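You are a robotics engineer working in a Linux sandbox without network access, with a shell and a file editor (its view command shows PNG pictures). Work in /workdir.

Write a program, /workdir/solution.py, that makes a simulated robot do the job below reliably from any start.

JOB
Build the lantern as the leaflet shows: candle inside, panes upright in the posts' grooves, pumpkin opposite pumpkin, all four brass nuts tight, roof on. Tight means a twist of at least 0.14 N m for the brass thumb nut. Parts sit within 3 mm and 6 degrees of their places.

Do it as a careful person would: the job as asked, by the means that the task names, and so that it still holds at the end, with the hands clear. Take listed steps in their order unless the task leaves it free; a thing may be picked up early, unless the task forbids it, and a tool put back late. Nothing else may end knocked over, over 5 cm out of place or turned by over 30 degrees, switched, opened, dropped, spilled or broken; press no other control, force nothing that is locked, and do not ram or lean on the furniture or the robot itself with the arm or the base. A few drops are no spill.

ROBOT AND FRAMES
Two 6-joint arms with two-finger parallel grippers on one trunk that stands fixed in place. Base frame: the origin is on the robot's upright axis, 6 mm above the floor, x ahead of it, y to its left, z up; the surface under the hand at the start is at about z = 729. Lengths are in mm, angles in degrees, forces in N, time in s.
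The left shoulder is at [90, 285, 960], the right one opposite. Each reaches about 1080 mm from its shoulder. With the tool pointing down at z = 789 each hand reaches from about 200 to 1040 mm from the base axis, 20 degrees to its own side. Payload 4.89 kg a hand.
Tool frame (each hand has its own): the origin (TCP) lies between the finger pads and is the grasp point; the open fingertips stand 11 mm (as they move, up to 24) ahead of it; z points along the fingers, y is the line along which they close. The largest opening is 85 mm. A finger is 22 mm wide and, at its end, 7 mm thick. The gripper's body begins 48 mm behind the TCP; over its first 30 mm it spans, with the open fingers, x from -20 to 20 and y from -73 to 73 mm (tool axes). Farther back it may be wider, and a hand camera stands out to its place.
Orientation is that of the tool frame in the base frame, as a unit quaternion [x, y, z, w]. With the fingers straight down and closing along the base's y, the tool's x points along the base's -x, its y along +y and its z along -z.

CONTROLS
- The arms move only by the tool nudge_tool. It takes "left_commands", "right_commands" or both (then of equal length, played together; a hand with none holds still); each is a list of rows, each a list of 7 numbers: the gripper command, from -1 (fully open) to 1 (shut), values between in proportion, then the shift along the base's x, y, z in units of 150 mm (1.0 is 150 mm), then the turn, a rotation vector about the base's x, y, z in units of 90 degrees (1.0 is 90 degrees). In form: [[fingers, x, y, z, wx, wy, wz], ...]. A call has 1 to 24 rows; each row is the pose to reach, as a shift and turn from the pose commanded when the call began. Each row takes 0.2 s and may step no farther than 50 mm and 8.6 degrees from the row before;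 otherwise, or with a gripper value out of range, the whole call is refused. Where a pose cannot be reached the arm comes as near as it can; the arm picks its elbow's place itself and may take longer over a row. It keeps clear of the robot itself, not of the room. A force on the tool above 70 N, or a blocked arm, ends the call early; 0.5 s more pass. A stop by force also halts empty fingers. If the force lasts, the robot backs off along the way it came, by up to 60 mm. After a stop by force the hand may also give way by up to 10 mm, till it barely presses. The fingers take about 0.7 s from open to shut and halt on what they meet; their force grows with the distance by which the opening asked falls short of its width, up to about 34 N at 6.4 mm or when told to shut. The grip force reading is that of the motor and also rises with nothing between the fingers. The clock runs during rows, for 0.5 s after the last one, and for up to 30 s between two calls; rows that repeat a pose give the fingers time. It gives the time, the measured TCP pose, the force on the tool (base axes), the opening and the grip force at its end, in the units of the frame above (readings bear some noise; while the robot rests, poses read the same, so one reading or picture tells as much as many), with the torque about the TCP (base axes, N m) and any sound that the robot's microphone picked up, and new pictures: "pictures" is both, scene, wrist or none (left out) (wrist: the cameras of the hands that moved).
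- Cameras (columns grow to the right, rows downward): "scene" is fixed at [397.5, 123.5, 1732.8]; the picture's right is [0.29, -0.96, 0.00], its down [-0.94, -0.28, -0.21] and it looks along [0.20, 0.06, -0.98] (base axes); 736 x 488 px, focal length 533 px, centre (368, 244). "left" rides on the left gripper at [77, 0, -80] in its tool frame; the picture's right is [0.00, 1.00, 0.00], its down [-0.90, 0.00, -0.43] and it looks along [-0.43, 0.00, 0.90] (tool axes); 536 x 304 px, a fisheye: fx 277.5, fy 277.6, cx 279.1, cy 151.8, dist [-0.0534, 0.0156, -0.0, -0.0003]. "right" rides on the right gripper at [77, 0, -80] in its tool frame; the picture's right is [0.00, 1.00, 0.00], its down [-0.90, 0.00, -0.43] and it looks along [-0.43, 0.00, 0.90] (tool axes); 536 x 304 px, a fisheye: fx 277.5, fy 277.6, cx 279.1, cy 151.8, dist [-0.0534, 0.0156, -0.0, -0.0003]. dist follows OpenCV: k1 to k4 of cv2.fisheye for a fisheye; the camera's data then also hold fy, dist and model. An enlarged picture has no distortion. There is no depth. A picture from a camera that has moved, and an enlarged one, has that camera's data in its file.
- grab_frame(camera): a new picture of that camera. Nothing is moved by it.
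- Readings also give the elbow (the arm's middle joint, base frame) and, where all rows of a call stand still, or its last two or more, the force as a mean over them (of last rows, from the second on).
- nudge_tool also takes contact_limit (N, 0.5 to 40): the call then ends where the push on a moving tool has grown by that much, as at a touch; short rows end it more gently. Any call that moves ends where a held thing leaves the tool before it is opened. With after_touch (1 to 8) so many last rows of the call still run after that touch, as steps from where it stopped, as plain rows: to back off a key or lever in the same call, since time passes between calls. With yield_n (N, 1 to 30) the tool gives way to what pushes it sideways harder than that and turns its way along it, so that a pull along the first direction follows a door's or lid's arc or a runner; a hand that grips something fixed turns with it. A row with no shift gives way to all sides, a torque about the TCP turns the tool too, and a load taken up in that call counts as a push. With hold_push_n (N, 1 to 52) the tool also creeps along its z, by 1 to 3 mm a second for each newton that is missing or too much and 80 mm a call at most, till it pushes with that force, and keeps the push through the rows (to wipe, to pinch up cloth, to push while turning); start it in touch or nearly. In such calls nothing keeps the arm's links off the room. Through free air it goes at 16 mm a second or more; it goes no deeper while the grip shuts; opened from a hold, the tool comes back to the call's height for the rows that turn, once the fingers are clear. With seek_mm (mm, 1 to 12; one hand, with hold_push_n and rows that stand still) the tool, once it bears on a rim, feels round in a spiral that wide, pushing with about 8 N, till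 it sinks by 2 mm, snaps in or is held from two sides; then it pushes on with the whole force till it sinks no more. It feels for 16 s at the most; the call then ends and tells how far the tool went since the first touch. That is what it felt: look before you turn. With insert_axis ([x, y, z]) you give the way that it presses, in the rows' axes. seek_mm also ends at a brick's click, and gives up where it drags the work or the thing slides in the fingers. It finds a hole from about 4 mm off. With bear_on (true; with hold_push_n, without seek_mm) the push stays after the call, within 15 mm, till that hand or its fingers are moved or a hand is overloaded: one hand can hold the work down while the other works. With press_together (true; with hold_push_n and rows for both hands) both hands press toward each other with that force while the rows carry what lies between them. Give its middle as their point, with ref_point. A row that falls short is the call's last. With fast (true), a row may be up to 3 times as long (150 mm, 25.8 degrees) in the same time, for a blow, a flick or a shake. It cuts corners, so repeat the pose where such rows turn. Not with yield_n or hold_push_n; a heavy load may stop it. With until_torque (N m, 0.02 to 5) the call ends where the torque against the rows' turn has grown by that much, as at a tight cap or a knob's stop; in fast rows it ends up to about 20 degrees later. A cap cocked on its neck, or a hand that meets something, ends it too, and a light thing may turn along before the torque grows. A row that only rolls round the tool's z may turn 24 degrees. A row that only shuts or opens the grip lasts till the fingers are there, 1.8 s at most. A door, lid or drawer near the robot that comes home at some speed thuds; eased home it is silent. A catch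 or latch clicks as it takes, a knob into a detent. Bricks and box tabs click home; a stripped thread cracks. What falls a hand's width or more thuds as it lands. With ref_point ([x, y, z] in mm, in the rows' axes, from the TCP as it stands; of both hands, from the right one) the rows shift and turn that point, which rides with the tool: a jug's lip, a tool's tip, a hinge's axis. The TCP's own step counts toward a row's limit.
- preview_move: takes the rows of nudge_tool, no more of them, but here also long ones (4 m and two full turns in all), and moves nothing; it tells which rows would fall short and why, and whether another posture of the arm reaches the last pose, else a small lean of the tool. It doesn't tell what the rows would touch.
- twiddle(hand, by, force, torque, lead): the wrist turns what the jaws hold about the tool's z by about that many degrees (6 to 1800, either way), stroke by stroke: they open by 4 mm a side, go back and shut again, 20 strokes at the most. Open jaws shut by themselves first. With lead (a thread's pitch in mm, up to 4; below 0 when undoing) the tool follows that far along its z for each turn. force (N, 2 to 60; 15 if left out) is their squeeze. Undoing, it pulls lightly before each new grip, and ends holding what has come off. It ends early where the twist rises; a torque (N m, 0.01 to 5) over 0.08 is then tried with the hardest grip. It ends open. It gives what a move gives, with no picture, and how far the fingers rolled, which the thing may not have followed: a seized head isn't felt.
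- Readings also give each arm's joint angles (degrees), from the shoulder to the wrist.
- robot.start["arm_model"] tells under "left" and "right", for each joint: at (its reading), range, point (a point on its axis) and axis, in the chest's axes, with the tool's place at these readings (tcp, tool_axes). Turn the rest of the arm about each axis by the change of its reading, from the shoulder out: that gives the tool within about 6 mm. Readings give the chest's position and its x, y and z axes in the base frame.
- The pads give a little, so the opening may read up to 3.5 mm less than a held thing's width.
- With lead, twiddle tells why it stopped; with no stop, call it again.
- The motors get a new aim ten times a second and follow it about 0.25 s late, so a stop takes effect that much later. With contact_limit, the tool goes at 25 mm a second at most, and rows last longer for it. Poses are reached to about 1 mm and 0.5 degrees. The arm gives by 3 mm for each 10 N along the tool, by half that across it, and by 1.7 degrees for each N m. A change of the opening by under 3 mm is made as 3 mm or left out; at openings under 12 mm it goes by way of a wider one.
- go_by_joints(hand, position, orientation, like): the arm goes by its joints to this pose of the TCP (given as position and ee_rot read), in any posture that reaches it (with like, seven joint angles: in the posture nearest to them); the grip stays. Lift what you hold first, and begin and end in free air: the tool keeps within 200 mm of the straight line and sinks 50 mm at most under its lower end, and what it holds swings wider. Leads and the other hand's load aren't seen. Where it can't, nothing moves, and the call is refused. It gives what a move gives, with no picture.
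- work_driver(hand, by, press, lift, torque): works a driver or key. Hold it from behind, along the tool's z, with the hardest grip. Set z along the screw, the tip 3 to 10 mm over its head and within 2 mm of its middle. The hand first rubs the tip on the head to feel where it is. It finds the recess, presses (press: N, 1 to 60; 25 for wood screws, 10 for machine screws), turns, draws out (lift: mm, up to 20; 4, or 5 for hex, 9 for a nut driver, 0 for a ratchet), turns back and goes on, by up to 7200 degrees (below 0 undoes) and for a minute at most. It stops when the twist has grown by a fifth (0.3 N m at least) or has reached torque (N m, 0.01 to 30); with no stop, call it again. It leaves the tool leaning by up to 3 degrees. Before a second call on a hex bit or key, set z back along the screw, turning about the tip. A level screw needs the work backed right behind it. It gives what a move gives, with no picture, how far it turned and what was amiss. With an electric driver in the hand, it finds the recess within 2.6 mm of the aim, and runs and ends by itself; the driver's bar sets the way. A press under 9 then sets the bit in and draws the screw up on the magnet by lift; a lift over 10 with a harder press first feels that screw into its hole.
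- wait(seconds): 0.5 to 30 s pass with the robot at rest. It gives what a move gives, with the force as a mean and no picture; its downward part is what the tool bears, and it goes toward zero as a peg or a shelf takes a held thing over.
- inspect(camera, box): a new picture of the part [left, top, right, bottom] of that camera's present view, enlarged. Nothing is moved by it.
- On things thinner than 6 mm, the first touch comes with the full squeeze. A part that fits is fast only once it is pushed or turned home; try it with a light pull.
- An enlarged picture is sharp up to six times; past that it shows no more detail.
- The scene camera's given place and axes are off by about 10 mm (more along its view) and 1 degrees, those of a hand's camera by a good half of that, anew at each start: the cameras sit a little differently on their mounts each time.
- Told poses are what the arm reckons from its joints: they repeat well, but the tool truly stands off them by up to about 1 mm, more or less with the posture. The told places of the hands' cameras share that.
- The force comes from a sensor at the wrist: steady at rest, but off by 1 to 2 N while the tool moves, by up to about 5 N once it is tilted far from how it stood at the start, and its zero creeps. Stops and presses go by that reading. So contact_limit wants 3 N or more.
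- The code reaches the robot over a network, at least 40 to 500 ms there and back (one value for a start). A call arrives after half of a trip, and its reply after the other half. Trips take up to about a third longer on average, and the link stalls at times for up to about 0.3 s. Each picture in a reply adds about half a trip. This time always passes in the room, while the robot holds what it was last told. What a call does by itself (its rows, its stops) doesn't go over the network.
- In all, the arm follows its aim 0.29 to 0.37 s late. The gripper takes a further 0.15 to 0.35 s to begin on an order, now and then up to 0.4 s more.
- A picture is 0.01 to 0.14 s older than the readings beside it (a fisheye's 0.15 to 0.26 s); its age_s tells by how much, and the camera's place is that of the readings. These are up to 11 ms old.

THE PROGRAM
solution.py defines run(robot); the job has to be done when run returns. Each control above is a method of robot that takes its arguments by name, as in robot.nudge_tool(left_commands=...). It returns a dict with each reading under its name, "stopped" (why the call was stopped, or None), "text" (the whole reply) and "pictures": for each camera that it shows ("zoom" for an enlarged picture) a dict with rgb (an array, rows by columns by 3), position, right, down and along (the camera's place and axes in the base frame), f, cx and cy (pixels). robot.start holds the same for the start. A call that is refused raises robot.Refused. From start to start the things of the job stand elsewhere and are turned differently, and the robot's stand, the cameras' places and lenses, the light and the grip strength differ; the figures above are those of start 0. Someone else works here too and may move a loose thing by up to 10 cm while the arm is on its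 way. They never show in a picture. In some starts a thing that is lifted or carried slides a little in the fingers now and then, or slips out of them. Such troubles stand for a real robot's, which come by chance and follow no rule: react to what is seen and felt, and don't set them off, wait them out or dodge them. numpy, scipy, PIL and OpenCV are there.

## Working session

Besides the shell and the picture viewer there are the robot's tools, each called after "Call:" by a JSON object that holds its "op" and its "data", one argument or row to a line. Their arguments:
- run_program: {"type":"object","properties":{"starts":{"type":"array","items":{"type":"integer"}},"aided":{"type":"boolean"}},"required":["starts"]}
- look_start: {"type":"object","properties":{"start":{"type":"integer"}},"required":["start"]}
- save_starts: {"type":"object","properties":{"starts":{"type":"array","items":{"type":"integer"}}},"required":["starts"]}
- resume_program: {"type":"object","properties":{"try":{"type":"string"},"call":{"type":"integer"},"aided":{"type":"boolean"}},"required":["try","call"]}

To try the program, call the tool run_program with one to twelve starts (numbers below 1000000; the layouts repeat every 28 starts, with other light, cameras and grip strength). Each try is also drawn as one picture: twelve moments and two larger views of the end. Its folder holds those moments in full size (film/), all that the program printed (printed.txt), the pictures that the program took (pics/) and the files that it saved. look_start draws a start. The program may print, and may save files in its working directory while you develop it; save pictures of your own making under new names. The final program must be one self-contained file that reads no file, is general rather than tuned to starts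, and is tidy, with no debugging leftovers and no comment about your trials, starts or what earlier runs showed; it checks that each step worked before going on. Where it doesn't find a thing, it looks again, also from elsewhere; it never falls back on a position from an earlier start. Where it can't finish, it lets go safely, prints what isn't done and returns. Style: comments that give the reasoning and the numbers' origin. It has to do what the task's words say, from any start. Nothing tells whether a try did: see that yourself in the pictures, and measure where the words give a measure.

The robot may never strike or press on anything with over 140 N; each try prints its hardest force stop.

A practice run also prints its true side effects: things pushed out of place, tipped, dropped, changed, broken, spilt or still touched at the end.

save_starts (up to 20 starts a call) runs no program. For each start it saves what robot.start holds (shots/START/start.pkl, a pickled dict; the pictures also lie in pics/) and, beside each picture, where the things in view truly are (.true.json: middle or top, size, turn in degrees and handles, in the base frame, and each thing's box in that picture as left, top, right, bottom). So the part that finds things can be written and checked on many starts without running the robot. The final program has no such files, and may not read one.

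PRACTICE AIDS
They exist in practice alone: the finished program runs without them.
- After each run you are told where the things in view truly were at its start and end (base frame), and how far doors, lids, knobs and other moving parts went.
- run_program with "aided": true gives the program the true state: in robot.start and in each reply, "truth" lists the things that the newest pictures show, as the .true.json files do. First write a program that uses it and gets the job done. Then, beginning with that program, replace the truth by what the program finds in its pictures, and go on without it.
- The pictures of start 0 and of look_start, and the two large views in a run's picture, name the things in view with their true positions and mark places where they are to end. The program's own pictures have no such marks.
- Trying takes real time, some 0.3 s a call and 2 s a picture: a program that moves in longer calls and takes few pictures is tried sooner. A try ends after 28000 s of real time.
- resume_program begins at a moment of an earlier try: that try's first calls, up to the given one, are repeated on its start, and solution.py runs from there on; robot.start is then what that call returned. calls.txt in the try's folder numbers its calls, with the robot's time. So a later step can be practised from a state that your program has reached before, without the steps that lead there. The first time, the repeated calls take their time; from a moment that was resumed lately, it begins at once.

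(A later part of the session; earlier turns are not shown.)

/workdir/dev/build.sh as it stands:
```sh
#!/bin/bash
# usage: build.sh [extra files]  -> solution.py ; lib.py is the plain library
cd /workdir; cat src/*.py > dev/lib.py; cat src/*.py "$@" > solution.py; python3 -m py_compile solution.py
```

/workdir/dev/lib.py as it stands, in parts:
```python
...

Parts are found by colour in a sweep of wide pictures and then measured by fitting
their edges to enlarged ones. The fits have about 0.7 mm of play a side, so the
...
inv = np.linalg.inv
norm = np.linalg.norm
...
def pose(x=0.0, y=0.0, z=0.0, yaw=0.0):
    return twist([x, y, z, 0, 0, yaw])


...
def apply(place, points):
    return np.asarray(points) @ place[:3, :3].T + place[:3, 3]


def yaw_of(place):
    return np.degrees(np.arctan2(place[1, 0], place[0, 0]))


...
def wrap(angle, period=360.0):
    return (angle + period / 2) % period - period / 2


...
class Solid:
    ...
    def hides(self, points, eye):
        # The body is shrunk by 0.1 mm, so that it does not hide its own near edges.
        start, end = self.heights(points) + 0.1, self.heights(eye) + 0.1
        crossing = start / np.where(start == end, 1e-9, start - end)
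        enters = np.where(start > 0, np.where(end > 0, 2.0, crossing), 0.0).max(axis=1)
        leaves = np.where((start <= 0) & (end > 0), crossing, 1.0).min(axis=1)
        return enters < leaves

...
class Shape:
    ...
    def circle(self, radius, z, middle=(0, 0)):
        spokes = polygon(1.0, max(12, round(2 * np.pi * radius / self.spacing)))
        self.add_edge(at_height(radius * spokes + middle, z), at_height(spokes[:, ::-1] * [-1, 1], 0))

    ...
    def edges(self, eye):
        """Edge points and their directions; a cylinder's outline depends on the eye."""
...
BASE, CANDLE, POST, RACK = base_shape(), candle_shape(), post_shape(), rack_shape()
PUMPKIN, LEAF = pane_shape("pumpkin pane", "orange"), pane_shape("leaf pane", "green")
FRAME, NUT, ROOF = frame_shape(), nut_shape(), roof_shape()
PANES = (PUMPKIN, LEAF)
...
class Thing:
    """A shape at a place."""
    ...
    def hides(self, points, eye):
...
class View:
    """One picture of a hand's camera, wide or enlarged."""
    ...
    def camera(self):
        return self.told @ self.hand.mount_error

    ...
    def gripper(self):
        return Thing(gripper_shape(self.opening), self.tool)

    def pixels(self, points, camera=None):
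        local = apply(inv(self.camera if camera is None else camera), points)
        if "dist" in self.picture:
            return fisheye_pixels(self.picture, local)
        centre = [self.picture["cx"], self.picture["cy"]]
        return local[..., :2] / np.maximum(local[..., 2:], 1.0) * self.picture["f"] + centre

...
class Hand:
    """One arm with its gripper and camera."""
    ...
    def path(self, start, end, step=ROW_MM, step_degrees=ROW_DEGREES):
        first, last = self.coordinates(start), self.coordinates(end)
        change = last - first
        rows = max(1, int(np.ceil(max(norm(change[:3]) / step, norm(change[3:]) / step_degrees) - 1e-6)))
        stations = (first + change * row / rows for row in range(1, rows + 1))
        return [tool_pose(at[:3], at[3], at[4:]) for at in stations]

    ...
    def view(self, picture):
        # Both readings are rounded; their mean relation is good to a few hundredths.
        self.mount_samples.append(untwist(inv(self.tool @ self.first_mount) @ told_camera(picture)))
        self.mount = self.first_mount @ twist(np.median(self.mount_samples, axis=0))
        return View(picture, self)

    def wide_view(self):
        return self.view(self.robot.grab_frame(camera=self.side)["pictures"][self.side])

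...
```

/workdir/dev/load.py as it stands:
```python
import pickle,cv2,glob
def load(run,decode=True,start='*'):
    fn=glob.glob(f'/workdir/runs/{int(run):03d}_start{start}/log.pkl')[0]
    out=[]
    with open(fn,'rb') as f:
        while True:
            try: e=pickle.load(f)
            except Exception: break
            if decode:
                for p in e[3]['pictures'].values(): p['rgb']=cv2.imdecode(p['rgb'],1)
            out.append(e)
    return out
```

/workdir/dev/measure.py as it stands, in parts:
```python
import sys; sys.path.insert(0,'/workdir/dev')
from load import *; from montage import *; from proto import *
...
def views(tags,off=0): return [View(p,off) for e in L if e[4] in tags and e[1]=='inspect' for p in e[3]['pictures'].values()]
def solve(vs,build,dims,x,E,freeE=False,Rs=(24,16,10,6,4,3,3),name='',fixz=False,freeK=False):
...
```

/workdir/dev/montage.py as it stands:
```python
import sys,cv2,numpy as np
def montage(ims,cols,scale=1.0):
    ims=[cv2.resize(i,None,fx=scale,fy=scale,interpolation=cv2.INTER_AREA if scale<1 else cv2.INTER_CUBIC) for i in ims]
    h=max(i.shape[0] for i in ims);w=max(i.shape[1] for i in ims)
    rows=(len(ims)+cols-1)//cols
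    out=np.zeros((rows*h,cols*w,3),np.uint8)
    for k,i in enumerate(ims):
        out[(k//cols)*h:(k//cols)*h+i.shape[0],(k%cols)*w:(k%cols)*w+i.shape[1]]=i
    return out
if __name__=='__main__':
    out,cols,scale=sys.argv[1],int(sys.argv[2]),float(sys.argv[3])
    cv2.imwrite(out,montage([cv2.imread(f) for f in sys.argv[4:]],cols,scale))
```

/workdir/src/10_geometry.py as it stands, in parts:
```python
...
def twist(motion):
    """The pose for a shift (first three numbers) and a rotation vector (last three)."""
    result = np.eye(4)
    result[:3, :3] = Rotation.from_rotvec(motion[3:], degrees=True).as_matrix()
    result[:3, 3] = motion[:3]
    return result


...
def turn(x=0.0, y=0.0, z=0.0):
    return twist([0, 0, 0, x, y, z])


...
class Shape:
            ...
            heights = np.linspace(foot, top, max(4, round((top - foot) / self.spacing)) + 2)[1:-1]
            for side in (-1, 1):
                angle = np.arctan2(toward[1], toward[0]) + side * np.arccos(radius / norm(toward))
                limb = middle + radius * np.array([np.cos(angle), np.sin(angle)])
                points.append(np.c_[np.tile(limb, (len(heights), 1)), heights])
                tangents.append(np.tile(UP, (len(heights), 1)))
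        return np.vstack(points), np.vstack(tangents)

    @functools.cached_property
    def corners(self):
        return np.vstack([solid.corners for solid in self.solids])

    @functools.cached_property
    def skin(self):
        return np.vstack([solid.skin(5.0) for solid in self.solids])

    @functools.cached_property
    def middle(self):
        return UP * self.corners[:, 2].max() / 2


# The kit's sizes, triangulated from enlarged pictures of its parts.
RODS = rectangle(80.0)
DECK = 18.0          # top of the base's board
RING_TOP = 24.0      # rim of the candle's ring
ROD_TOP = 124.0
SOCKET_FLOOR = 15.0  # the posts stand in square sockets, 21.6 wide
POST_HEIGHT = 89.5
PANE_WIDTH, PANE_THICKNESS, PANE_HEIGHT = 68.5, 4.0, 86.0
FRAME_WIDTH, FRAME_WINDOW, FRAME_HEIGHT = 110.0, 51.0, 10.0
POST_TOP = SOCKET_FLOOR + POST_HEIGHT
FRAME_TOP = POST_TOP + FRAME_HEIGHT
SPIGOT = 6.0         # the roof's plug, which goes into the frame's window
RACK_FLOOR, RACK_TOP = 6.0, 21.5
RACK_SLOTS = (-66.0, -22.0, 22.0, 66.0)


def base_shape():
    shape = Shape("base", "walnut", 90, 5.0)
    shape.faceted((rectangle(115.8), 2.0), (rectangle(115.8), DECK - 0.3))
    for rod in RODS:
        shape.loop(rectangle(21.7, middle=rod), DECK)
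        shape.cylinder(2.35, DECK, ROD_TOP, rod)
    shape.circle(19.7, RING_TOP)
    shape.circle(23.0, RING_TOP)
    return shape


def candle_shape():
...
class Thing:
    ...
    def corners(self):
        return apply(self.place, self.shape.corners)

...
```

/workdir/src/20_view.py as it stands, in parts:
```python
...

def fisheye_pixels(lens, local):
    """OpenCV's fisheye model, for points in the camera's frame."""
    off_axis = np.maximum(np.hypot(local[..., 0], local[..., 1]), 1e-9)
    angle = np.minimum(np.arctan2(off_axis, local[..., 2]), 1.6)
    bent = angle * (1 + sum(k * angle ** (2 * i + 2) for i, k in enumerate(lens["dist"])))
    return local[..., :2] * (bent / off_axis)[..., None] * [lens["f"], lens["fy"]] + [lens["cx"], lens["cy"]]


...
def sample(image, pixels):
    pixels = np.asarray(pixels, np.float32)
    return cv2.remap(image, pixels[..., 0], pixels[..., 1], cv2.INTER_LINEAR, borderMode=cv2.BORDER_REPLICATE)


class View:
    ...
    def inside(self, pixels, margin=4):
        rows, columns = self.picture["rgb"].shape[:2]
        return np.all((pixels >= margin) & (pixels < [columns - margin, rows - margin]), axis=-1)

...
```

Call:
{"op": "run_program", "data": {
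  "starts": [0,1,3,5,6,12],
  "aided": true
}}

```text
start 0: the program ran to its end; ended at 32 s after 25 calls; force stops 0; side effects: none; picture: runs/008_start0/film.png
truly, at the start (base frame, mm): lantern base middle [554.0, 93.0, 791.0], turned -45.0 degrees; grooved post middle [491.0, 405.0, 774.0], turned -82.0 degrees; grooved post middle [585.0, 523.0, 774.0], turned 22.0 degrees; grooved post middle [757.0, 448.0, 774.0], turned -89.0 degrees; grooved post middle [706.0, 506.0, 774.0], turned 177.0 degrees; pumpkin pane middle [579.0, 304.0, 778.0], turned -127.0 degrees; leaf pane middle [544.0, 330.0, 778.0], turned -127.0 degrees; pumpkin pane middle [614.0, 277.0, 778.0], turned -127.0 degrees; leaf pane middle [649.0, 250.0, 778.0], turned -127.0 degrees; battery candle middle [694.0, 26.0, 759.0], turned 180.0 degrees; lantern frame middle [621.0, -90.0, 734.0], turned -6.0 degrees; lantern roof middle [736.0, -44.0, 749.0], turned 88.0 degrees; brass thumb nut middle [706.0, 145.0, 738.0], turned -146.0 degrees; brass thumb nut middle [369.0, -21.0, 738.0], turned -86.0 degrees; brass thumb nut middle [570.0, -184.0, 738.0], turned 92.0 degrees; brass thumb nut middle [755.0, 85.0, 738.0], turned -169.0 degrees
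truly, at the end (base frame, mm): lantern base middle [554.0, 93.0, 791.0], turned -45.0 degrees; grooved post middle [491.0, 405.0, 774.0], turned -82.0 degrees; grooved post middle [585.0, 523.0, 774.0], turned 22.0 degrees; grooved post middle [757.0, 448.0, 774.0], turned -89.0 degrees; grooved post middle [706.0, 506.0, 774.0], turned 177.0 degrees; pumpkin pane middle [579.0, 304.0, 778.0], turned -127.0 degrees; leaf pane middle [544.0, 330.0, 778.0], turned -127.0 degrees; pumpkin pane middle [614.0, 277.0, 778.0], turned -127.0 degrees; leaf pane middle [649.0, 250.0, 778.0], turned -127.0 degrees; battery candle middle [694.0, 26.0, 759.0], turned 180.0 degrees; lantern frame middle [621.0, -90.0, 734.0], turned -6.0 degrees; lantern roof middle [736.0, -44.0, 749.0], turned 88.0 degrees; brass thumb nut middle [706.0, 145.0, 738.0], turned -146.0 degrees; brass thumb nut middle [369.0, -21.0, 738.0], turned -86.0 degrees; brass thumb nut middle [570.0, -184.0, 738.0], turned 92.0 degrees; brass thumb nut middle [755.0, 85.0, 738.0], turned -169.0 degrees

start 1: the program ran to its end; ended at 36 s after 25 calls; force stops 0; side effects: none; picture: runs/008_start1/film.png
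truly, at the start (base frame, mm): lantern base middle [654.0, 109.0, 795.0], turned -89.0 degrees; grooved post middle [487.0, 408.0, 778.0], turned -109.0 degrees; grooved post middle [493.0, 462.0, 778.0], turned -27.0 degrees; grooved post middle [593.0, 405.0, 778.0], turned -60.0 degrees; grooved post middle [531.0, 404.0, 778.0], turned 155.0 degrees; pumpkin pane middle [628.0, 285.0, 782.0], turned -112.0 degrees; leaf pane middle [587.0, 301.0, 782.0], turned -112.0 degrees; pumpkin pane middle [669.0, 268.0, 782.0], turned -112.0 degrees; leaf pane middle [709.0, 252.0, 782.0], turned -112.0 degrees; battery candle middle [575.0, -216.0, 763.0], turned -77.0 degrees; lantern frame middle [577.0, -71.0, 738.0], turned 103.0 degrees; lantern roof middle [442.0, 69.0, 753.0], turned 138.0 degrees; brass thumb nut middle [516.0, -192.0, 742.0], turned -168.0 degrees; brass thumb nut middle [547.0, 26.0, 742.0], turned 85.0 degrees; brass thumb nut middle [729.0, 19.0, 742.0], turned -99.0 degrees; brass thumb nut middle [709.0, -85.0, 742.0], turned 62.0 degrees
truly, at the end (base frame, mm): lantern base middle [654.0, 109.0, 795.0], turned -89.0 degrees; grooved post middle [487.0, 408.0, 778.0], turned -109.0 degrees; grooved post middle [493.0, 462.0, 778.0], turned -27.0 degrees; grooved post middle [593.0, 405.0, 778.0], turned -60.0 degrees; grooved post middle [531.0, 404.0, 778.0], turned 155.0 degrees; pumpkin pane middle [628.0, 285.0, 782.0], turned -112.0 degrees; leaf pane middle [587.0, 301.0, 782.0], turned -112.0 degrees; pumpkin pane middle [669.0, 268.0, 782.0], turned -112.0 degrees; leaf pane middle [709.0, 252.0, 782.0], turned -112.0 degrees; battery candle middle [575.0, -216.0, 763.0], turned -77.0 degrees; lantern frame middle [577.0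, -71.0, 738.0], turned 103.0 degrees; lantern roof middle [442.0, 69.0, 753.0], turned 138.0 degrees; brass thumb nut middle [516.0, -192.0, 742.0], turned -168.0 degrees; brass thumb nut middle [547.0, 26.0, 742.0], turned 85.0 degrees; brass thumb nut middle [729.0, 19.0, 742.0], turned -99.0 degrees; brass thumb nut middle [709.0, -85.0, 742.0], turned 62.0 degrees

start 3: the program ran to its end; ended at 27 s after 25 calls; force stops 0; side effects: none; picture: runs/008_start3/film.png
truly, at the start (base frame, mm): lantern base middle [644.0, 253.0, 791.0], turned -15.0 degrees; grooved post middle [528.0, 541.0, 774.0], turned -55.0 degrees; grooved post middle [460.0, 476.0, 774.0], turned 11.0 degrees; grooved post middle [605.0, 526.0, 774.0], turned -49.0 degrees; grooved post middle [657.0, 524.0, 774.0], turned 143.0 degrees; pumpkin pane middle [609.0, 412.0, 778.0], turned -96.0 degrees; leaf pane middle [565.0, 416.0, 778.0], turned -96.0 degrees; pumpkin pane middle [653.0, 407.0, 778.0], turned -96.0 degrees; leaf pane middle [696.0, 403.0, 778.0], turned -96.0 degrees; battery candle middle [827.0, -60.0, 759.0], turned 35.0 degrees; lantern frame middle [618.0, 42.0, 734.0], turned -93.0 degrees; lantern roof middle [744.0, 96.0, 749.0], turned 142.0 degrees; brass thumb nut middle [760.0, -25.0, 738.0], turned 26.0 degrees; brass thumb nut middle [646.0, -54.0, 738.0], turned 53.0 degrees; brass thumb nut middle [660.0, 145.0, 738.0], turned -93.0 degrees; brass thumb nut middle [484.0, -3.0, 738.0], turned -68.0 degrees
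truly, at the end (base frame, mm): lantern base middle [644.0, 253.0, 791.0], turned -15.0 degrees; grooved post middle [528.0, 541.0, 774.0], turned -55.0 degrees; grooved post middle [460.0, 476.0, 774.0], turned 11.0 degrees; grooved post middle [605.0, 526.0, 774.0], turned -49.0 degrees; grooved post middle [657.0, 524.0, 774.0], turned 143.0 degrees; pumpkin pane middle [609.0, 412.0, 778.0], turned -96.0 degrees; leaf pane middle [565.0, 416.0, 778.0], turned -96.0 degrees; pumpkin pane middle [653.0, 407.0, 778.0], turned -96.0 degrees; leaf pane middle [696.0, 403.0, 778.0], turned -96.0 degrees; battery candle middle [827.0, -60.0, 759.0], turned 35.0 degrees; lantern frame middle [618.0, 42.0, 734.0], turned -93.0 degrees; lantern roof middle [744.0, 96.0, 749.0], turned 142.0 degrees; brass thumb nut middle [760.0, -25.0, 738.0], turned 26.0 degrees; brass thumb nut middle [646.0, -54.0, 738.0], turned 53.0 degrees; brass thumb nut middle [660.0, 145.0, 738.0], turned -93.0 degrees; brass thumb nut middle [484.0, -3.0, 738.0], turned -68.0 degrees

start 5: the program ran to its end; ended at 29 s after 25 calls; force stops 0; side effects: none; picture: runs/008_start5/film.png
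truly, at the start (base frame, mm): lantern base middle [659.0, 117.0, 799.0], turned -2.0 degrees; grooved post middle [461.0, 225.0, 782.0], turned -115.0 degrees; grooved post middle [505.0, 314.0, 782.0], turned 28.0 degrees; grooved post middle [553.0, 383.0, 782.0], turned -61.0 degrees; grooved post middle [716.0, 398.0, 782.0], turned 135.0 degrees; pumpkin pane middle [616.0, 283.0, 786.0], turned -93.0 degrees; leaf pane middle [572.0, 285.0, 786.0], turned -93.0 degrees; pumpkin pane middle [660.0, 281.0, 786.0], turned -93.0 degrees; leaf pane middle [704.0, 279.0, 786.0], turned -93.0 degrees; battery candle middle [623.0, -62.0, 768.0], turned -24.0 degrees; lantern frame middle [494.0, -112.0, 742.0], turned -179.0 degrees; lantern roof middle [736.0, 2.0, 758.0], turned 86.0 degrees; brass thumb nut middle [586.0, 1.0, 747.0], turned -86.0 degrees; brass thumb nut middle [459.0, 91.0, 747.0], turned 35.0 degrees; brass thumb nut middle [667.0, -250.0, 747.0], turned 5.0 degrees; brass thumb nut middle [524.0, -205.0, 747.0], turned 0.0 degrees
truly, at the end (base frame, mm): lantern base middle [659.0, 117.0, 799.0], turned -2.0 degrees; grooved post middle [461.0, 225.0, 782.0], turned -115.0 degrees; grooved post middle [505.0, 314.0, 782.0], turned 28.0 degrees; grooved post middle [553.0, 383.0, 782.0], turned -61.0 degrees; grooved post middle [716.0, 398.0, 782.0], turned 135.0 degrees; pumpkin pane middle [616.0, 283.0, 786.0], turned -93.0 degrees; leaf pane middle [572.0, 285.0, 786.0], turned -93.0 degrees; pumpkin pane middle [660.0, 281.0, 786.0], turned -93.0 degrees; leaf pane middle [704.0, 279.0, 786.0], turned -93.0 degrees; battery candle middle [623.0, -62.0, 768.0], turned -24.0 degrees; lantern frame middle [494.0, -112.0, 742.0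], turned -179.0 degrees; lantern roof middle [736.0, 2.0, 758.0], turned 86.0 degrees; brass thumb nut middle [586.0, 1.0, 747.0], turned -86.0 degrees; brass thumb nut middle [459.0, 91.0, 747.0], turned 35.0 degrees; brass thumb nut middle [667.0, -250.0, 747.0], turned 5.0 degrees; brass thumb nut middle [524.0, -205.0, 747.0], turned 0.0 degrees

start 6: the program crashed; ended at 10 s after 8 calls; force stops 0; side effects: none; picture: runs/008_start6/film.png
truly, at the start (base frame, mm): lantern base middle [478.0, -160.0, 804.0], turned -166.0 degrees; grooved post middle [661.0, 271.0, 786.0], turned -62.0 degrees; grooved post middle [628.0, 438.0, 786.0], turned -20.0 degrees; grooved post middle [710.0, 304.0, 786.0], turned -110.0 degrees; grooved post middle [582.0, 434.0, 786.0], turned 157.0 degrees; pumpkin pane middle [573.0, 148.0, 790.0], turned -62.0 degrees; leaf pane middle [534.0, 127.0, 790.0], turned -62.0 degrees; pumpkin pane middle [611.0, 169.0, 790.0], turned -62.0 degrees; leaf pane middle [650.0, 190.0, 790.0], turned -62.0 degrees; battery candle middle [597.0, -202.0, 772.0], turned -130.0 degrees; lantern frame middle [448.0, -323.0, 746.0], turned 179.0 degrees; lantern roof middle [685.0, -164.0, 762.0], turned -34.0 degrees; brass thumb nut middle [874.0, -182.0, 751.0], turned 104.0 degrees; brass thumb nut middle [757.0, -251.0, 751.0], turned 111.0 degrees; brass thumb nut middle [722.0, -13.0, 751.0], turned 32.0 degrees; brass thumb nut middle [593.0, -56.0, 751.0], turned -149.0 degrees
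truly, at the end (base frame, mm): lantern base middle [478.0, -160.0, 804.0], turned -166.0 degrees; grooved post middle [661.0, 271.0, 786.0], turned -62.0 degrees; grooved post middle [628.0, 438.0, 786.0], turned -20.0 degrees; grooved post middle [710.0, 304.0, 786.0], turned -110.0 degrees; grooved post middle [582.0, 434.0, 786.0], turned 157.0 degrees; pumpkin pane middle [573.0, 148.0, 790.0], turned -62.0 degrees; leaf pane middle [534.0, 127.0, 790.0], turned -62.0 degrees; pumpkin pane middle [611.0, 169.0, 790.0], turned -62.0 degrees; leaf pane middle [650.0, 190.0, 790.0], turned -62.0 degrees; battery candle middle [597.0, -202.0, 772.0], turned -130.0 degrees; lantern frame middle [448.0, -323.0, 746.0], turned 179.0 degrees; lantern roof middle [685.0, -164.0, 762.0], turned -34.0 degrees; brass thumb nut middle [874.0, -182.0, 751.0], turned 104.0 degrees; brass thumb nut middle [757.0, -251.0, 751.0], turned 111.0 degrees; brass thumb nut middle [722.0, -13.0, 751.0], turned 32.0 degrees; brass thumb nut middle [593.0, -56.0, 751.0], turned -149.0 degrees
Traceback (most recent call last):
  File "solution.py", line 594, in run
    L.go(tool_pose(p,0),rest=2); L.wide_view()
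    ~~~~^^^^^^^^^^^^^^^^^^^^^^^
  File "solution.py", line 536, in go
    raise Setback(f"the {self.side} hand did not arrive: {stopped}")
<run_path>.Setback: the left hand did not arrive: the arm fell short

start 12: the program ran to its end; ended at 30 s after 25 calls; force stops 0; side effects: none; picture: runs/008_start12/film.png
truly, at the start (base frame, mm): lantern base middle [655.0, 220.0, 791.0], turned 10.0 degrees; grooved post middle [531.0, 368.0, 774.0], turned -113.0 degrees; grooved post middle [508.0, 447.0, 774.0], turned -27.0 degrees; grooved post middle [577.0, 467.0, 774.0], turned -106.0 degrees; grooved post middle [823.0, 476.0, 774.0], turned 168.0 degrees; pumpkin pane middle [630.0, 367.0, 778.0], turned -80.0 degrees; leaf pane middle [587.0, 359.0, 778.0], turned -80.0 degrees; pumpkin pane middle [674.0, 375.0, 778.0], turned -80.0 degrees; leaf pane middle [717.0, 383.0, 778.0], turned -80.0 degrees; battery candle middle [400.0, 16.0, 760.0], turned -48.0 degrees; lantern frame middle [677.0, 13.0, 734.0], turned -64.0 degrees; lantern roof middle [859.0, -73.0, 750.0], turned -96.0 degrees; brass thumb nut middle [508.0, 247.0, 739.0], turned -120.0 degrees; brass thumb nut middle [793.0, -69.0, 739.0], turned 177.0 degrees; brass thumb nut middle [385.0, 73.0, 739.0], turned -25.0 degrees; brass thumb nut middle [498.0, -11.0, 739.0], turned 27.0 degrees
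truly, at the end (base frame, mm): lantern base middle [655.0, 220.0, 791.0], turned 10.0 degrees; grooved post middle [531.0, 368.0, 774.0], turned -113.0 degrees; grooved post middle [508.0, 447.0, 774.0], turned -27.0 degrees; grooved post middle [577.0, 467.0, 774.0], turned -106.0 degrees; grooved post middle [823.0, 476.0, 774.0], turned 168.0 degrees; pumpkin pane middle [630.0, 367.0, 778.0], turned -80.0 degrees; leaf pane middle [587.0, 359.0, 778.0], turned -80.0 degrees; pumpkin pane middle [674.0, 375.0, 778.0], turned -80.0 degrees; leaf pane middle [717.0, 383.0, 778.0], turned -80.0 degrees; battery candle middle [400.0, 16.0, 760.0], turned -48.0 degrees; lantern frame middle [677.0, 13.0, 734.0], turned -64.0 degrees; lantern roof middle [859.0, -73.0, 750.0], turned -96.0 degrees; brass thumb nut middle [508.0, 247.0, 739.0], turned -120.0 degrees; brass thumb nut middle [793.0, -69.0, 739.0], turned 177.0 degrees; brass thumb nut middle [385.0, 73.0, 739.0], turned -25.0 degrees; brass thumb nut middle [498.0, -11.0, 739.0], turned 27.0 degrees
```

```bash
cd /workdir && cat > dev/util.py <<'E'
import sys,json,pickle,glob; sys.path.insert(0,'/workdir/dev')
from load import load
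from montage import montage
import lib
from lib import *
np.set_printoptions(precision=2,suppress=True,linewidth=190)
NAMES={'lantern base':BASE,'grooved post':POST,'pumpkin pane':PUMPKIN,'leaf pane':LEAF,'battery candle':CANDLE,'lantern frame':FRAME,'lantern roof':ROOF,'brass thumb nut':NUT}
def thing(t):
    s=NAMES[t['name']]; return Thing(s,pose(*t['centre'][:2],t['foot_top_z'][0],t['yaw']+22.5*(s is NUT)))
def truth(s):
    seen={}
    for c in ['scene','left','right']:
        for t in json.load(open(f'/workdir/shots/{s%28}/pics/000_{c}.true.json'))['things']: seen[(t['name'],tuple(t['centre']))]=t
    T=[thing(t) for t in seen.values()]
    P=[t for t in T if t.shape in PANES]
    T.append(Thing(RACK,pose(*(np.mean([p.place[:3,3] for p in P],0)-[0,0,6]),yaw_of(P[0].place))))
    return T
class Fake:
    def __init__(s,start): s.start=start
def logviews(run,start,tags=None):
    L=load(run,True,start); r=Fake(L[0][3]); H={h:Hand(r,h) for h in('left','right')}; out=[]
    for n,name,kw,rep,tag in L[1:]:
        if 'left_position' in rep:
            for h in H.values(): h.reading=rep
        if name in('inspect','grab_frame') and kw['camera']!='scene':
            v=H[kw['camera']].view(list(rep['pictures'].values())[0]); v.n=n; v.tag=tag
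            if tags is None or tag in tags: out.append(v)
    return out
def startviews(s):
    st=pickle.load(open(f'/workdir/shots/{s}/start.pkl','rb'))
    return [View(st['pictures'][h],Hand(Fake(st),h)) for h in('left','right')]
def draw(v,things,im=None,col=(255,0,0),blockers=()):
    im=v.picture['rgb'][...,::-1].copy() if im is None else im
    eye=v.camera[:3,3]
    for t in things:
        P=apply(t.place,t.shape.edges(apply(inv(t.place),eye))[0]); ok=~t.hides(P,eye)&~v.gripper.hides(P,eye)
        for b in blockers: ok&=~b.hides(P,eye)
        for u in v.pixels(P[ok]):
            if abs(u).max()<2000: cv2.circle(im,tuple(int(round(a*16)) for a in u),13,col,-1,cv2.LINE_AA,4)
    return im
E
cat > tmp/a.py <<'E'
import sys; sys.path.insert(0,'/workdir/dev')
from util import *
from collections import defaultdict
D=defaultdict(list)
def bal(v):
    rgb=v.picture['rgb'].astype('f4'); px=rgb[::4,::4].reshape(-1,3)
    g=px[(px.min(1)>90)&(np.ptp(px,axis=1)<.22*px.max(1))&(2*px[:,1]-px[:,0]-px[:,2]<.12*px[:,1])]
    w=np.median(g,0)
    return cv2.cvtColor(cv2.GaussianBlur(rgb/w,(0,0),.8),cv2.COLOR_RGB2HSV)
sets=[(s,startviews(s)) for s in range(28)]+[(s,logviews(8,s)) for s in(0,1,3,5,12)]
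for s,vs in sets:
    T=truth(s)
    for v in vs:
        hsv=bal(v); lab=np.full(hsv.shape[:2],-1,np.int32); eye=v.camera[:3,3]
        order=sorted(range(len(T)),key=lambda i:-norm(T[i].middle-eye)-1000*(T[i].shape is RACK))
        for i in order:
            for k,so in enumerate(T[i].shape.solids):
                cv2.fillConvexPoly(lab,cv2.convexHull(v.pixels(apply(T[i].place,so.corners)).astype('i4')),i if not(T[i].shape in(BASE,CANDLE) and k) else 99)
        for so in v.gripper.shape.solids[:7]: cv2.fillConvexPoly(lab,cv2.convexHull(v.pixels(apply(v.tool,so.corners)).astype('i4')),99)
        lab[185:]=99
        for i,t in enumerate(T):
            m=cv2.erode((lab==i).astype('u1'),np.ones((9,9)))>0
            if m.sum()>8: D[t.shape.name].append(hsv[m][np.random.randint(m.sum(),size=50)])
        m=cv2.erode((lab==-1).astype('u1'),np.ones((13,13)))>0; m[:,:150]=0; m[:,400:]=0
        if m.sum(): D['table'].append(hsv[m][np.random.randint(m.sum(),size=500)])
for k,d in D.items():
    d=np.vstack(d); d[:,0]=wrap(d[:,0]-60)+60
    if k=='leaf pane': d=d[d[:,0]>65]
    if k=='pumpkin pane': d=d[d[:,0]<30]
    print(k,len(d),*np.percentile(d,[2,10,50,90,98],axis=0).T)
E
python3 tmp/a.py
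```

```text
base 4800 [14.78 17.32 20.65 30.68 39.66] [0.15 0.27 0.46 0.57 0.7 ] [0.34 0.45 0.64 0.8  0.91]
post 10800 [29.95 32.   37.34 40.84 41.88] [0.21 0.31 0.44 0.57 0.65] [0.41 0.56 0.84 1.12 1.28]
pumpkin pane 4557 [14.83 16.83 21.26 27.03 29.37] [0.56 0.63 0.81 0.88 0.91] [0.39 0.57 0.8  0.95 1.19]
leaf pane 3227 [65.65 69.29 81.67 88.08 90.18] [0.29 0.4  0.53 0.59 0.63] [0.2  0.27 0.46 0.74 0.83]
candle 3450 [ 29.47  35.79  41.8   51.41 169.53] [0.02 0.05 0.13 0.19 0.23] [0.68 0.82 1.01 1.31 1.38]
frame 5150 [12.15 17.   21.37 25.58 28.73] [0.1  0.2  0.39 0.47 0.51] [0.19 0.49 0.72 0.84 0.92]
roof 3950 [-113.74  -98.18  -22.18   24.43  214.47] [0.01 0.02 0.04 0.08 0.11] [0.2  0.24 0.35 0.64 0.79]
rack 5400 [28.08 31.06 37.24 39.92 41.1 ] [0.22 0.31 0.42 0.56 0.63] [0.46 0.6  0.85 1.04 1.13]
table 58000 [-105.02   19.49  126.54  210.98  230.82] [0.   0.   0.01 0.08 0.19] [0.62 0.86 1.01 1.14 1.25]
nut 5850 [37.08 39.77 43.92 46.12 55.34] [0.04 0.39 0.74 0.8  0.85] [0.57 0.67 0.86 1.09 1.35]
```

```bash
cd /workdir && python3 - <<'E'
s=open('src/20_view.py').read().rstrip('\n')+'\n'
s=s.replace('''def fisheye_pixels''','''# Ranges of hue, saturation and brightness, with the grey table taken as white.
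COLOURS = {
    "walnut": ((8, 30), (0.15, 0.62), (0.2, 1.0)),
    "pine": ((29, 43), (0.22, 0.68), (0.35, 2.0)),
    "orange": ((10, 30), (0.6, 1.0), (0.3, 2.0)),
    "green": ((62, 110), (0.36, 0.9), (0.15, 1.1)),
    "brass": ((38, 54), (0.5, 1.0), (0.35, 2.0)),
    "cream": ((28, 65), (0.065, 0.28), (0.7, 2.0)),
    "black": ((0, 360), (0.0, 0.22), (0.05, 0.58)),
}
EDGE_DIRECTIONS = 12


def fisheye_pixels''',1)
s+='''
    @functools.cached_property
    def hsv(self):
        """Colours relative to the table's grey, which takes out the camera's cast and gain."""
        rgb = self.picture["rgb"].astype(np.float32)
        some = rgb[::4, ::4].reshape(-1, 3)
        red, green, blue = some.T
        grey = ((some.min(axis=1) > 90) & (np.ptp(some, axis=1) < 0.22 * some.max(axis=1))
                & (2 * green - red - blue < 0.12 * green))  # not the green table next door
        white = np.median(some[grey], axis=0) if grey.any() else some.mean(axis=0)
        return cv2.cvtColor(cv2.GaussianBlur(rgb / white, (0, 0), 0.8), cv2.COLOR_RGB2HSV)

    def coloured(self, colour):
        low, high = np.transpose(COLOURS[colour])
        return np.all((self.hsv >= low) & (self.hsv <= high), axis=2).astype(np.float32)

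    @functools.cached_property
    def unblocked(self):
        """1 where the picture shows the room, 0 on the own fingers and the black border."""
        mask = (self.picture["rgb"].max(axis=2) > 6).astype(np.float32)
        for solid in self.gripper.shape.solids[:7]:
            outline = self.pixels(apply(self.tool, solid.corners)).clip(-2000, 2000)
            cv2.fillConvexPoly(mask, cv2.convexHull(outline.astype(np.int32)), 0.0)
        return cv2.erode(mask, np.ones((15, 15)))

    @functools.cached_property
    def lab(self):
        lab = cv2.cvtColor(self.picture["rgb"].astype(np.float32) / 255, cv2.COLOR_RGB2Lab)
        return cv2.GaussianBlur(lab, (0, 0), 0.9)

    @functools.cached_property
    def grain(self):
        """The slope that noise alone gives; most of any picture is plain surface."""
        return max(0.12, float(np.median(norm(self.lab[::3, 2:] - self.lab[::3, :-2], axis=2))) / 2)

    @functools.cached_property
    def edge_maps(self):
        """For each direction, from 0 to 1, how clearly an edge runs across it."""
        down, right = np.gradient(self.lab, axis=(0, 1))
        xx, xy, yy = (cv2.blur((a * b).sum(axis=2), (3, 3))
                      for a, b in ((right, right), (right, down), (down, down)))
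        slope = np.sqrt(np.maximum(xx + yy, 1e-9))
        clear = np.maximum(slope - 2 * self.grain, 0)
        clear /= clear + 1.5
        maps = []
        for angle in np.arange(EDGE_DIRECTIONS) * 2 * np.pi / EDGE_DIRECTIONS:
            agreement = ((xx - yy) * np.cos(angle) + 2 * xy * np.sin(angle)) / slope ** 2
            maps.append((clear * np.maximum(agreement, 0) ** 3).astype(np.float32))
        return maps

    def visible_edges(self, thing, blockers=()):
        """The thing's edge points and tangents (in its own frame) that this picture shows."""
        eye = self.camera[:3, 3]
        points, tangents = thing.shape.edges(apply(inv(thing.place), eye))
        placed = apply(thing.place, points)
        shown = self.inside(self.pixels(placed))
        for blocker in (thing, self.gripper, *blockers):
            shown &= ~blocker.hides(placed, eye)
        return points[shown], tangents[shown]

    def outline(self, place, points, tangents):
        """Pixels of edge points, and the edges' normals there."""
        pixels = self.pixels(apply(place, points))
        along = self.pixels(apply(place, points + 0.1 * tangents)) - pixels
        return pixels, along[:, ::-1] * [-1, 1] / (norm(along, axis=1, keepdims=True) + 1e-9)

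    def nearest_edges(self, pixels, normals, reach):
        """Offsets along the normals to the likeliest edge within reach, and trust from 0 to 1."""
        offsets = np.arange(-reach - 2, reach + 3)
        across = pixels[:, None] + offsets[:, None] * normals[:, None]
        along = (normals[:, ::-1] * [-1, 1])[:, None]
        profile = sum(sample(self.lab, across + shift * along) for shift in (-2, 0, 2)) / 3
        slope = norm(profile[:, 2:] - profile[:, :-2], axis=2) / 2
        before, at, after = slope[:, :-2], slope[:, 1:-1], slope[:, 2:]
        peaks = at * ((at >= before) & (at > after))
        best = (np.sqrt(peaks) * np.exp(-0.7 * (offsets[2:-2] / reach) ** 2)).argmax(axis=1)
        index = np.arange(len(pixels)), best
        bend = np.minimum(before[index] - 2 * at[index] + after[index], -1e-6)
        found = best - reach + np.clip(0.5 * (before[index] - after[index]) / bend, -0.5, 0.5)
        return found, np.clip((peaks[index] - 2 * self.grain) / 1.5, 0, 1)


'''
open('src/20_view.py','w').write(s)
E
cat > src/25_fit.py <<'E'
# ---------------------------------------------------------------- measuring

# How far a thing may be from where it is expected: x, y, z, then turns about them.
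ON_TABLE = (8, 8, 0.5, 0.05, 0.05, 10)
ANYHOW = (8, 8, 8, 10, 10, 10)
MOUNT_DOUBT = (6, 6, 6, 0.6, 0.6, 0.6)  # a hand's camera on its mount


def fit(views, thing, doubt, blockers=(), frame=None, reaches=(7, 5, 3, 3), calibrate=False):
    """Moves a thing till its edges lie on those in the pictures.

    doubt holds the standard deviations of its place, in the axes of frame (else upright
    axes at its middle); reaches are the search widths of the rounds, in pixels. With
    calibrate, the mount of the views' camera is solved for too. Gives the new place and
    the share of the edges that were met.
    """
    frame = pose(*thing.middle) if frame is None else frame
    hand, first_error = views[0].hand, views[0].hand.mount_error
    spread = np.array([*doubt, *(MOUNT_DOUBT if calibrate else ())], float)
    state = np.zeros(len(spread))
    edges = [(view, *view.visible_edges(thing, blockers)) for view in views]
    edges = [entry for entry in edges if len(entry[1]) >= 10]
    if not edges:
        return thing.place, 0.0
    in_frame = inv(frame) @ thing.place

    def unpack(at):
        return frame @ twist(at[:6]) @ in_frame, first_error @ twist(at[6:]) if calibrate else None

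    def project(at):
        place, error = unpack(at)
        return np.vstack([view.pixels(apply(place, points), view.told @ error if calibrate else None)
                          for view, points, _ in edges])

    for reach in reaches:
        matches = []
        for view, points, tangents in edges:
            pixels, normals = view.outline(unpack(state)[0], points, tangents)
            matches.append((pixels, normals, *view.nearest_edges(pixels, normals, reach)))
        pixels, normals, offsets, trust = (np.concatenate(column) for column in zip(*matches))
        slopes = np.transpose([((project(state + 0.01 * step) - pixels) * normals).sum(axis=1) / 0.01
                               for step in np.eye(len(state))])
        change = np.zeros(len(state))
        for tolerance in np.geomspace(reach / 2, reach / 6, 6):
            # Neighbouring points share their errors, hence the weight of only a half each.
            weights = 0.5 * trust / (1 + ((offsets - slopes @ change) / tolerance) ** 2)
            change = np.linalg.solve(slopes.T * weights @ slopes + np.diag(spread ** -2),
                                     slopes.T * weights @ offsets - state / spread ** 2)
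        state += change
        if calibrate:
            hand.mount_error = unpack(state)[1]
    met = (trust > 0.1) * np.exp(-((offsets - slopes @ change) / 1.5) ** 2)
    return unpack(state)[0], float(met.mean())


def search(view, thing, span, turns, blockers=(), frame=None, count=5):
    """Likely places of a thing that may have slid by span along the x and y of frame
    (else of the table) and turned about its z by one of turns. Best first."""
    frame = pose(*thing.middle) if frame is None else frame
    scale = view.scale(thing.middle)
    step = max(4 / scale, span / 16)
    blur = np.ones((int(step * scale) // 2 * 2 + 1,) * 2)  # no edge may fall between two steps
    maps = np.array([cv2.blur(cv2.dilate(layer, blur), (3, 3)) for layer in view.edge_maps])
    maps[:, [0, -1]] = maps[:, :, [0, -1]] = 0
    line = np.arange(-round(span / step), round(span / step) + 1) * step
    shifts = np.array(list(itertools.product(line, line, [0.0])))
    found = []
    for angle in turns:
        place = frame @ turn(z=angle) @ inv(frame) @ thing.place
        points, tangents = view.visible_edges(Thing(thing.shape, place), blockers)
        if len(points) < 10:
            continue
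        pixels, normals = view.outline(place, points, tangents)
        direction = np.round(np.arctan2(normals[:, 1], normals[:, 0]) / np.pi * EDGE_DIRECTIONS).astype(int)
        drift = [view.pixels(apply(place, points) + frame[:3, axis]) - pixels for axis in (0, 1)]
        moved = (pixels + 0.5 + np.tensordot(shifts[:, :2], drift, 1)).astype(int)
        moved = moved.clip(0, np.array(maps.shape[:0:-1]) - 1)
        scores = maps[direction % EDGE_DIRECTIONS, moved[..., 1], moved[..., 0]].mean(axis=1)
        found.append((scores.max(), pose(*frame[:3, :3] @ shifts[scores.argmax()]) @ place))
    places = []
    for _, place in sorted(found, key=lambda entry: -entry[0]):
        if all(abs(apply(place - other, thing.shape.corners)).max() > 2.5 for other in places):
            places.append(place)
    return places[:count]


def all_turns(shape, period=None):
    """Turns in steps that move the shape's rim by about 1 mm."""
    period = shape.period if period is None else period
    step = np.clip(np.degrees(1.2 / norm(shape.corners[:, :2], axis=1).max()), 1.5, 5)
    return np.arange(-period / 2, period / 2, step) if period else [0.0]


def colour_share(view, thing, blockers=()):
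    """How much of the thing's visible surface has the colour that it should have."""
    eye, points = view.camera[:3, 3], thing.skin
    pixels = view.pixels(thing.middle + 0.93 * (points - thing.middle))
    shown = view.inside(pixels)
    for blocker in (thing, view.gripper, *blockers):
        shown &= ~blocker.hides(points, eye)
    return float(sample(view.coloured(thing.shape.colour), pixels[None, shown]).mean()) if shown.any() else 0.0


class TableMap:
    """What several wide pictures agree on, as maps of the table seen from above."""

    CELL = 4.0

    def __init__(self, views, table):
        self.views, self.table, self.layers = views, table, {}
        eyes = np.array([view.camera[:2, 3] for view in views])
        self.corner = eyes.min(axis=0) - [200, 450]  # as far as the fisheye sees well
        size = ((eyes.max(axis=0) + 450 - self.corner) / self.CELL).astype(int)
        self.grid = self.corner + self.CELL * np.moveaxis(np.indices(size), 0, -1)

    def agreement(self, images, height):
        """The weighted mean of one image per view, on a level at that height."""
        points = np.dstack([self.grid, np.full(self.grid.shape[:2], self.table + height)])
        votes, total = 0.0, 0.02
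        for view, image in zip(self.views, images):
            pixels = view.pixels(points)
            nearness = (300 / norm(points - view.camera[:3, 3], axis=2)).clip(0, 1) ** 3
            weight = nearness * view.inside(pixels) * sample(view.unblocked, pixels)
            votes, total = votes + weight * sample(image, pixels), total + weight
        return (votes / total).astype(np.float32)

    def candidates(self, shape, rest, height):
        """Where the shape, resting that way, explains the colours at that height: (score, place)."""
        key = shape.colour, height
        if key not in self.layers:
            self.layers[key] = self.agreement([view.coloured(shape.colour) for view in self.views], height)
        half = int(norm(apply(rest, shape.corners)[:, :2], axis=1).max() / self.CELL) + 6
        cells = self.CELL * (np.moveaxis(np.indices((2 * half + 1,) * 2), 0, -1) - half)
        cells = np.dstack([cells, np.full(cells.shape[:2], height)])
        yaws, scores = np.arange(0, 180, 7.5), []
        for yaw in yaws:
            distance = Thing(shape, pose(yaw=yaw) @ rest).distance(cells)
            within = distance < 0.5
            outside = ndimage.distance_transform_edt(~within) * self.CELL
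            around = (outside > 7) & (outside < 18)
            scores.append(cv2.filter2D(self.layers[key], -1, within / within.sum() - around / around.sum()))
        best, which = np.max(scores, axis=0), np.argmax(scores, axis=0)
        peaks = np.argwhere((best == ndimage.maximum_filter(best, 13)) & (best > 0.2))
        found = [(float(best[i, j]), pose(*self.grid[i, j], self.table, yaws[which[i, j]]) @ rest)
                 for i, j in peaks]
        return sorted(found, key=lambda entry: -entry[0])


E
dev/build.sh; cat > tmp/a.py <<'E'
import sys,time; sys.path.insert(0,'/workdir/dev')
from util import *
for s in(0,1,3,5,12):
    vs=logviews(8,s); T=truth(s); t0=time.time(); M=TableMap(vs,T[0].place[2,3] if T[0].shape is BASE else 735)
    print('start',s)
    for sh,rest,h in((BASE,pose(),15),(FRAME,pose(),7),(CANDLE,pose(),32),(ROOF,pose(),7.5),(NUT,pose(),10),(POST,pose(),76),(PUMPKIN,pose(z=6),82),(LEAF,pose(z=6),82)):
        c=M.candidates(sh,rest,h); tt=[t for t in T if t.shape is sh]; o=[]
        for sc,p in c[:len(tt)+3]:
            t=min(tt,key=lambda t:norm(t.place[:2,3]-p[:2,3])); d=norm(t.place[:2,3]-p[:2,3])
            o.append(f'{sc:.2f}:'+(f'{d:.0f}mm/{wrap(yaw_of(p)-yaw_of(t.place),90):.0f}' if d<25 else 'X'))
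        print('  ',sh.name,*o,end=';')
    print(time.time()-t0)
E
python3 tmp/a.py
```

```text
start 0
   base 0.76:4mm/0 0.62:X 0.35:X 0.32:X;   frame 0.80:7mm/-2 0.79:X 0.26:X 0.22:X;   candle 0.66:X 0.64:X 0.52:X 0.48:X;   roof 0.71:10mm/2 0.41:X 0.40:X 0.40:X;   nut 0.56:4mm/-34 0.54:4mm/34 0.50:9mm/-24 0.45:X 0.43:X 0.37:X 0.29:9mm/-26;   post 0.81:3mm/-1 0.78:3mm/-22 0.77:6mm/-8 0.77:7mm/3 0.42:X 0.41:X 0.39:X;   pumpkin pane 0.52:1mm/-0 0.49:2mm/-0 0.48:X 0.43:X 0.39:X;   leaf pane 0.46:1mm/7 0.41:X 0.31:4mm/-0;1.9672348499298096
start 1
   base 0.80:3mm/-1 0.66:X 0.34:X 0.28:X;   frame 0.90:1mm/2 0.70:X 0.27:X 0.23:X;   candle 0.77:2mm/-13 0.55:X 0.53:X 0.45:X;   roof 0.80:3mm/-3 0.45:X 0.38:X 0.37:X;   nut 0.68:2mm/-34 0.68:1mm/6 0.67:1mm/-14 0.64:2mm/-18 0.37:X 0.24:X 0.22:X;   post 0.78:3mm/-8 0.76:4mm/-18 0.74:2mm/25 0.73:X 0.60:2mm/19 0.42:X 0.40:X;   pumpkin pane 0.69:6mm/-0 0.59:3mm/-0 0.56:X 0.47:X 0.46:X;   leaf pane 0.66:7mm/-0 0.64:6mm/-0 0.51:X;1.9932949542999268
start 3
   base 0.84:7mm/0 0.74:X 0.52:X 0.33:X;   frame 0.89:7mm/3 0.68:X 0.27:X 0.24:X;   candle 0.68:6mm/-35 0.57:X 0.45:X 0.45:X;   roof 0.89:5mm/0 0.44:X 0.35:X 0.30:X;   nut 0.74:8mm/42 0.65:6mm/-20 0.64:7mm/14 0.61:6mm/-44 0.30:X 0.30:X 0.26:X;   post 0.71:4mm/32 0.71:4mm/42 0.71:2mm/12 0.67:7mm/-0 0.48:X 0.46:X 0.46:X;   pumpkin pane 0.74:7mm/-2 0.72:6mm/-2 0.55:X 0.53:X 0.45:X;   leaf pane 0.77:7mm/-2 0.69:5mm/-2 0.56:X;1.8921175003051758
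start 5
   base 0.80:5mm/2 0.73:X 0.34:X 0.24:X;   frame 0.89:7mm/-1 0.63:X 0.28:X 0.23:X;   candle 0.58:X 0.57:X 0.54:X 0.53:X;   roof 0.84:5mm/4 0.39:X 0.36:X 0.31:X;   nut 0.68:9mm/-28 0.68:4mm/32 0.66:7mm/-26 0.63:7mm/-22 0.32:X 0.27:X 0.24:X;   post 0.74:3mm/-6 0.72:1mm/0 0.69:7mm/-42 0.69:X 0.63:2mm/-6 0.52:X 0.47:X;   pumpkin pane 0.66:X 0.64:4mm/3 0.59:X 0.57:2mm/-4 0.50:X;   leaf pane 0.71:6mm/-4 0.66:7mm/-4 0.59:X;1.9960708618164062
start 12
   base 0.80:2mm/-2 0.66:X 0.31:X 0.25:X;   frame 0.88:1mm/-4 0.66:X 0.24:X 0.23:X;   candle 0.52:X 0.48:X 0.37:X 0.33:X;   roof 0.70:2mm/-9 0.39:X 0.34:X 0.30:X;   nut 0.62:2mm/-20 0.62:5mm/8 0.56:2mm/40 0.51:3mm/2 0.45:X 0.44:X 0.43:X;   post 0.71:4mm/-6 0.70:5mm/-18 0.64:6mm/-10 0.56:2mm/-44 0.44:X 0.39:X 0.38:X;   pumpkin pane 0.62:3mm/-2 0.53:X 0.53:X 0.49:X 0.45:3mm/-2;   leaf pane 0.68:2mm/-2 0.66:7mm/-2 0.54:X;1.9657502174377441
```

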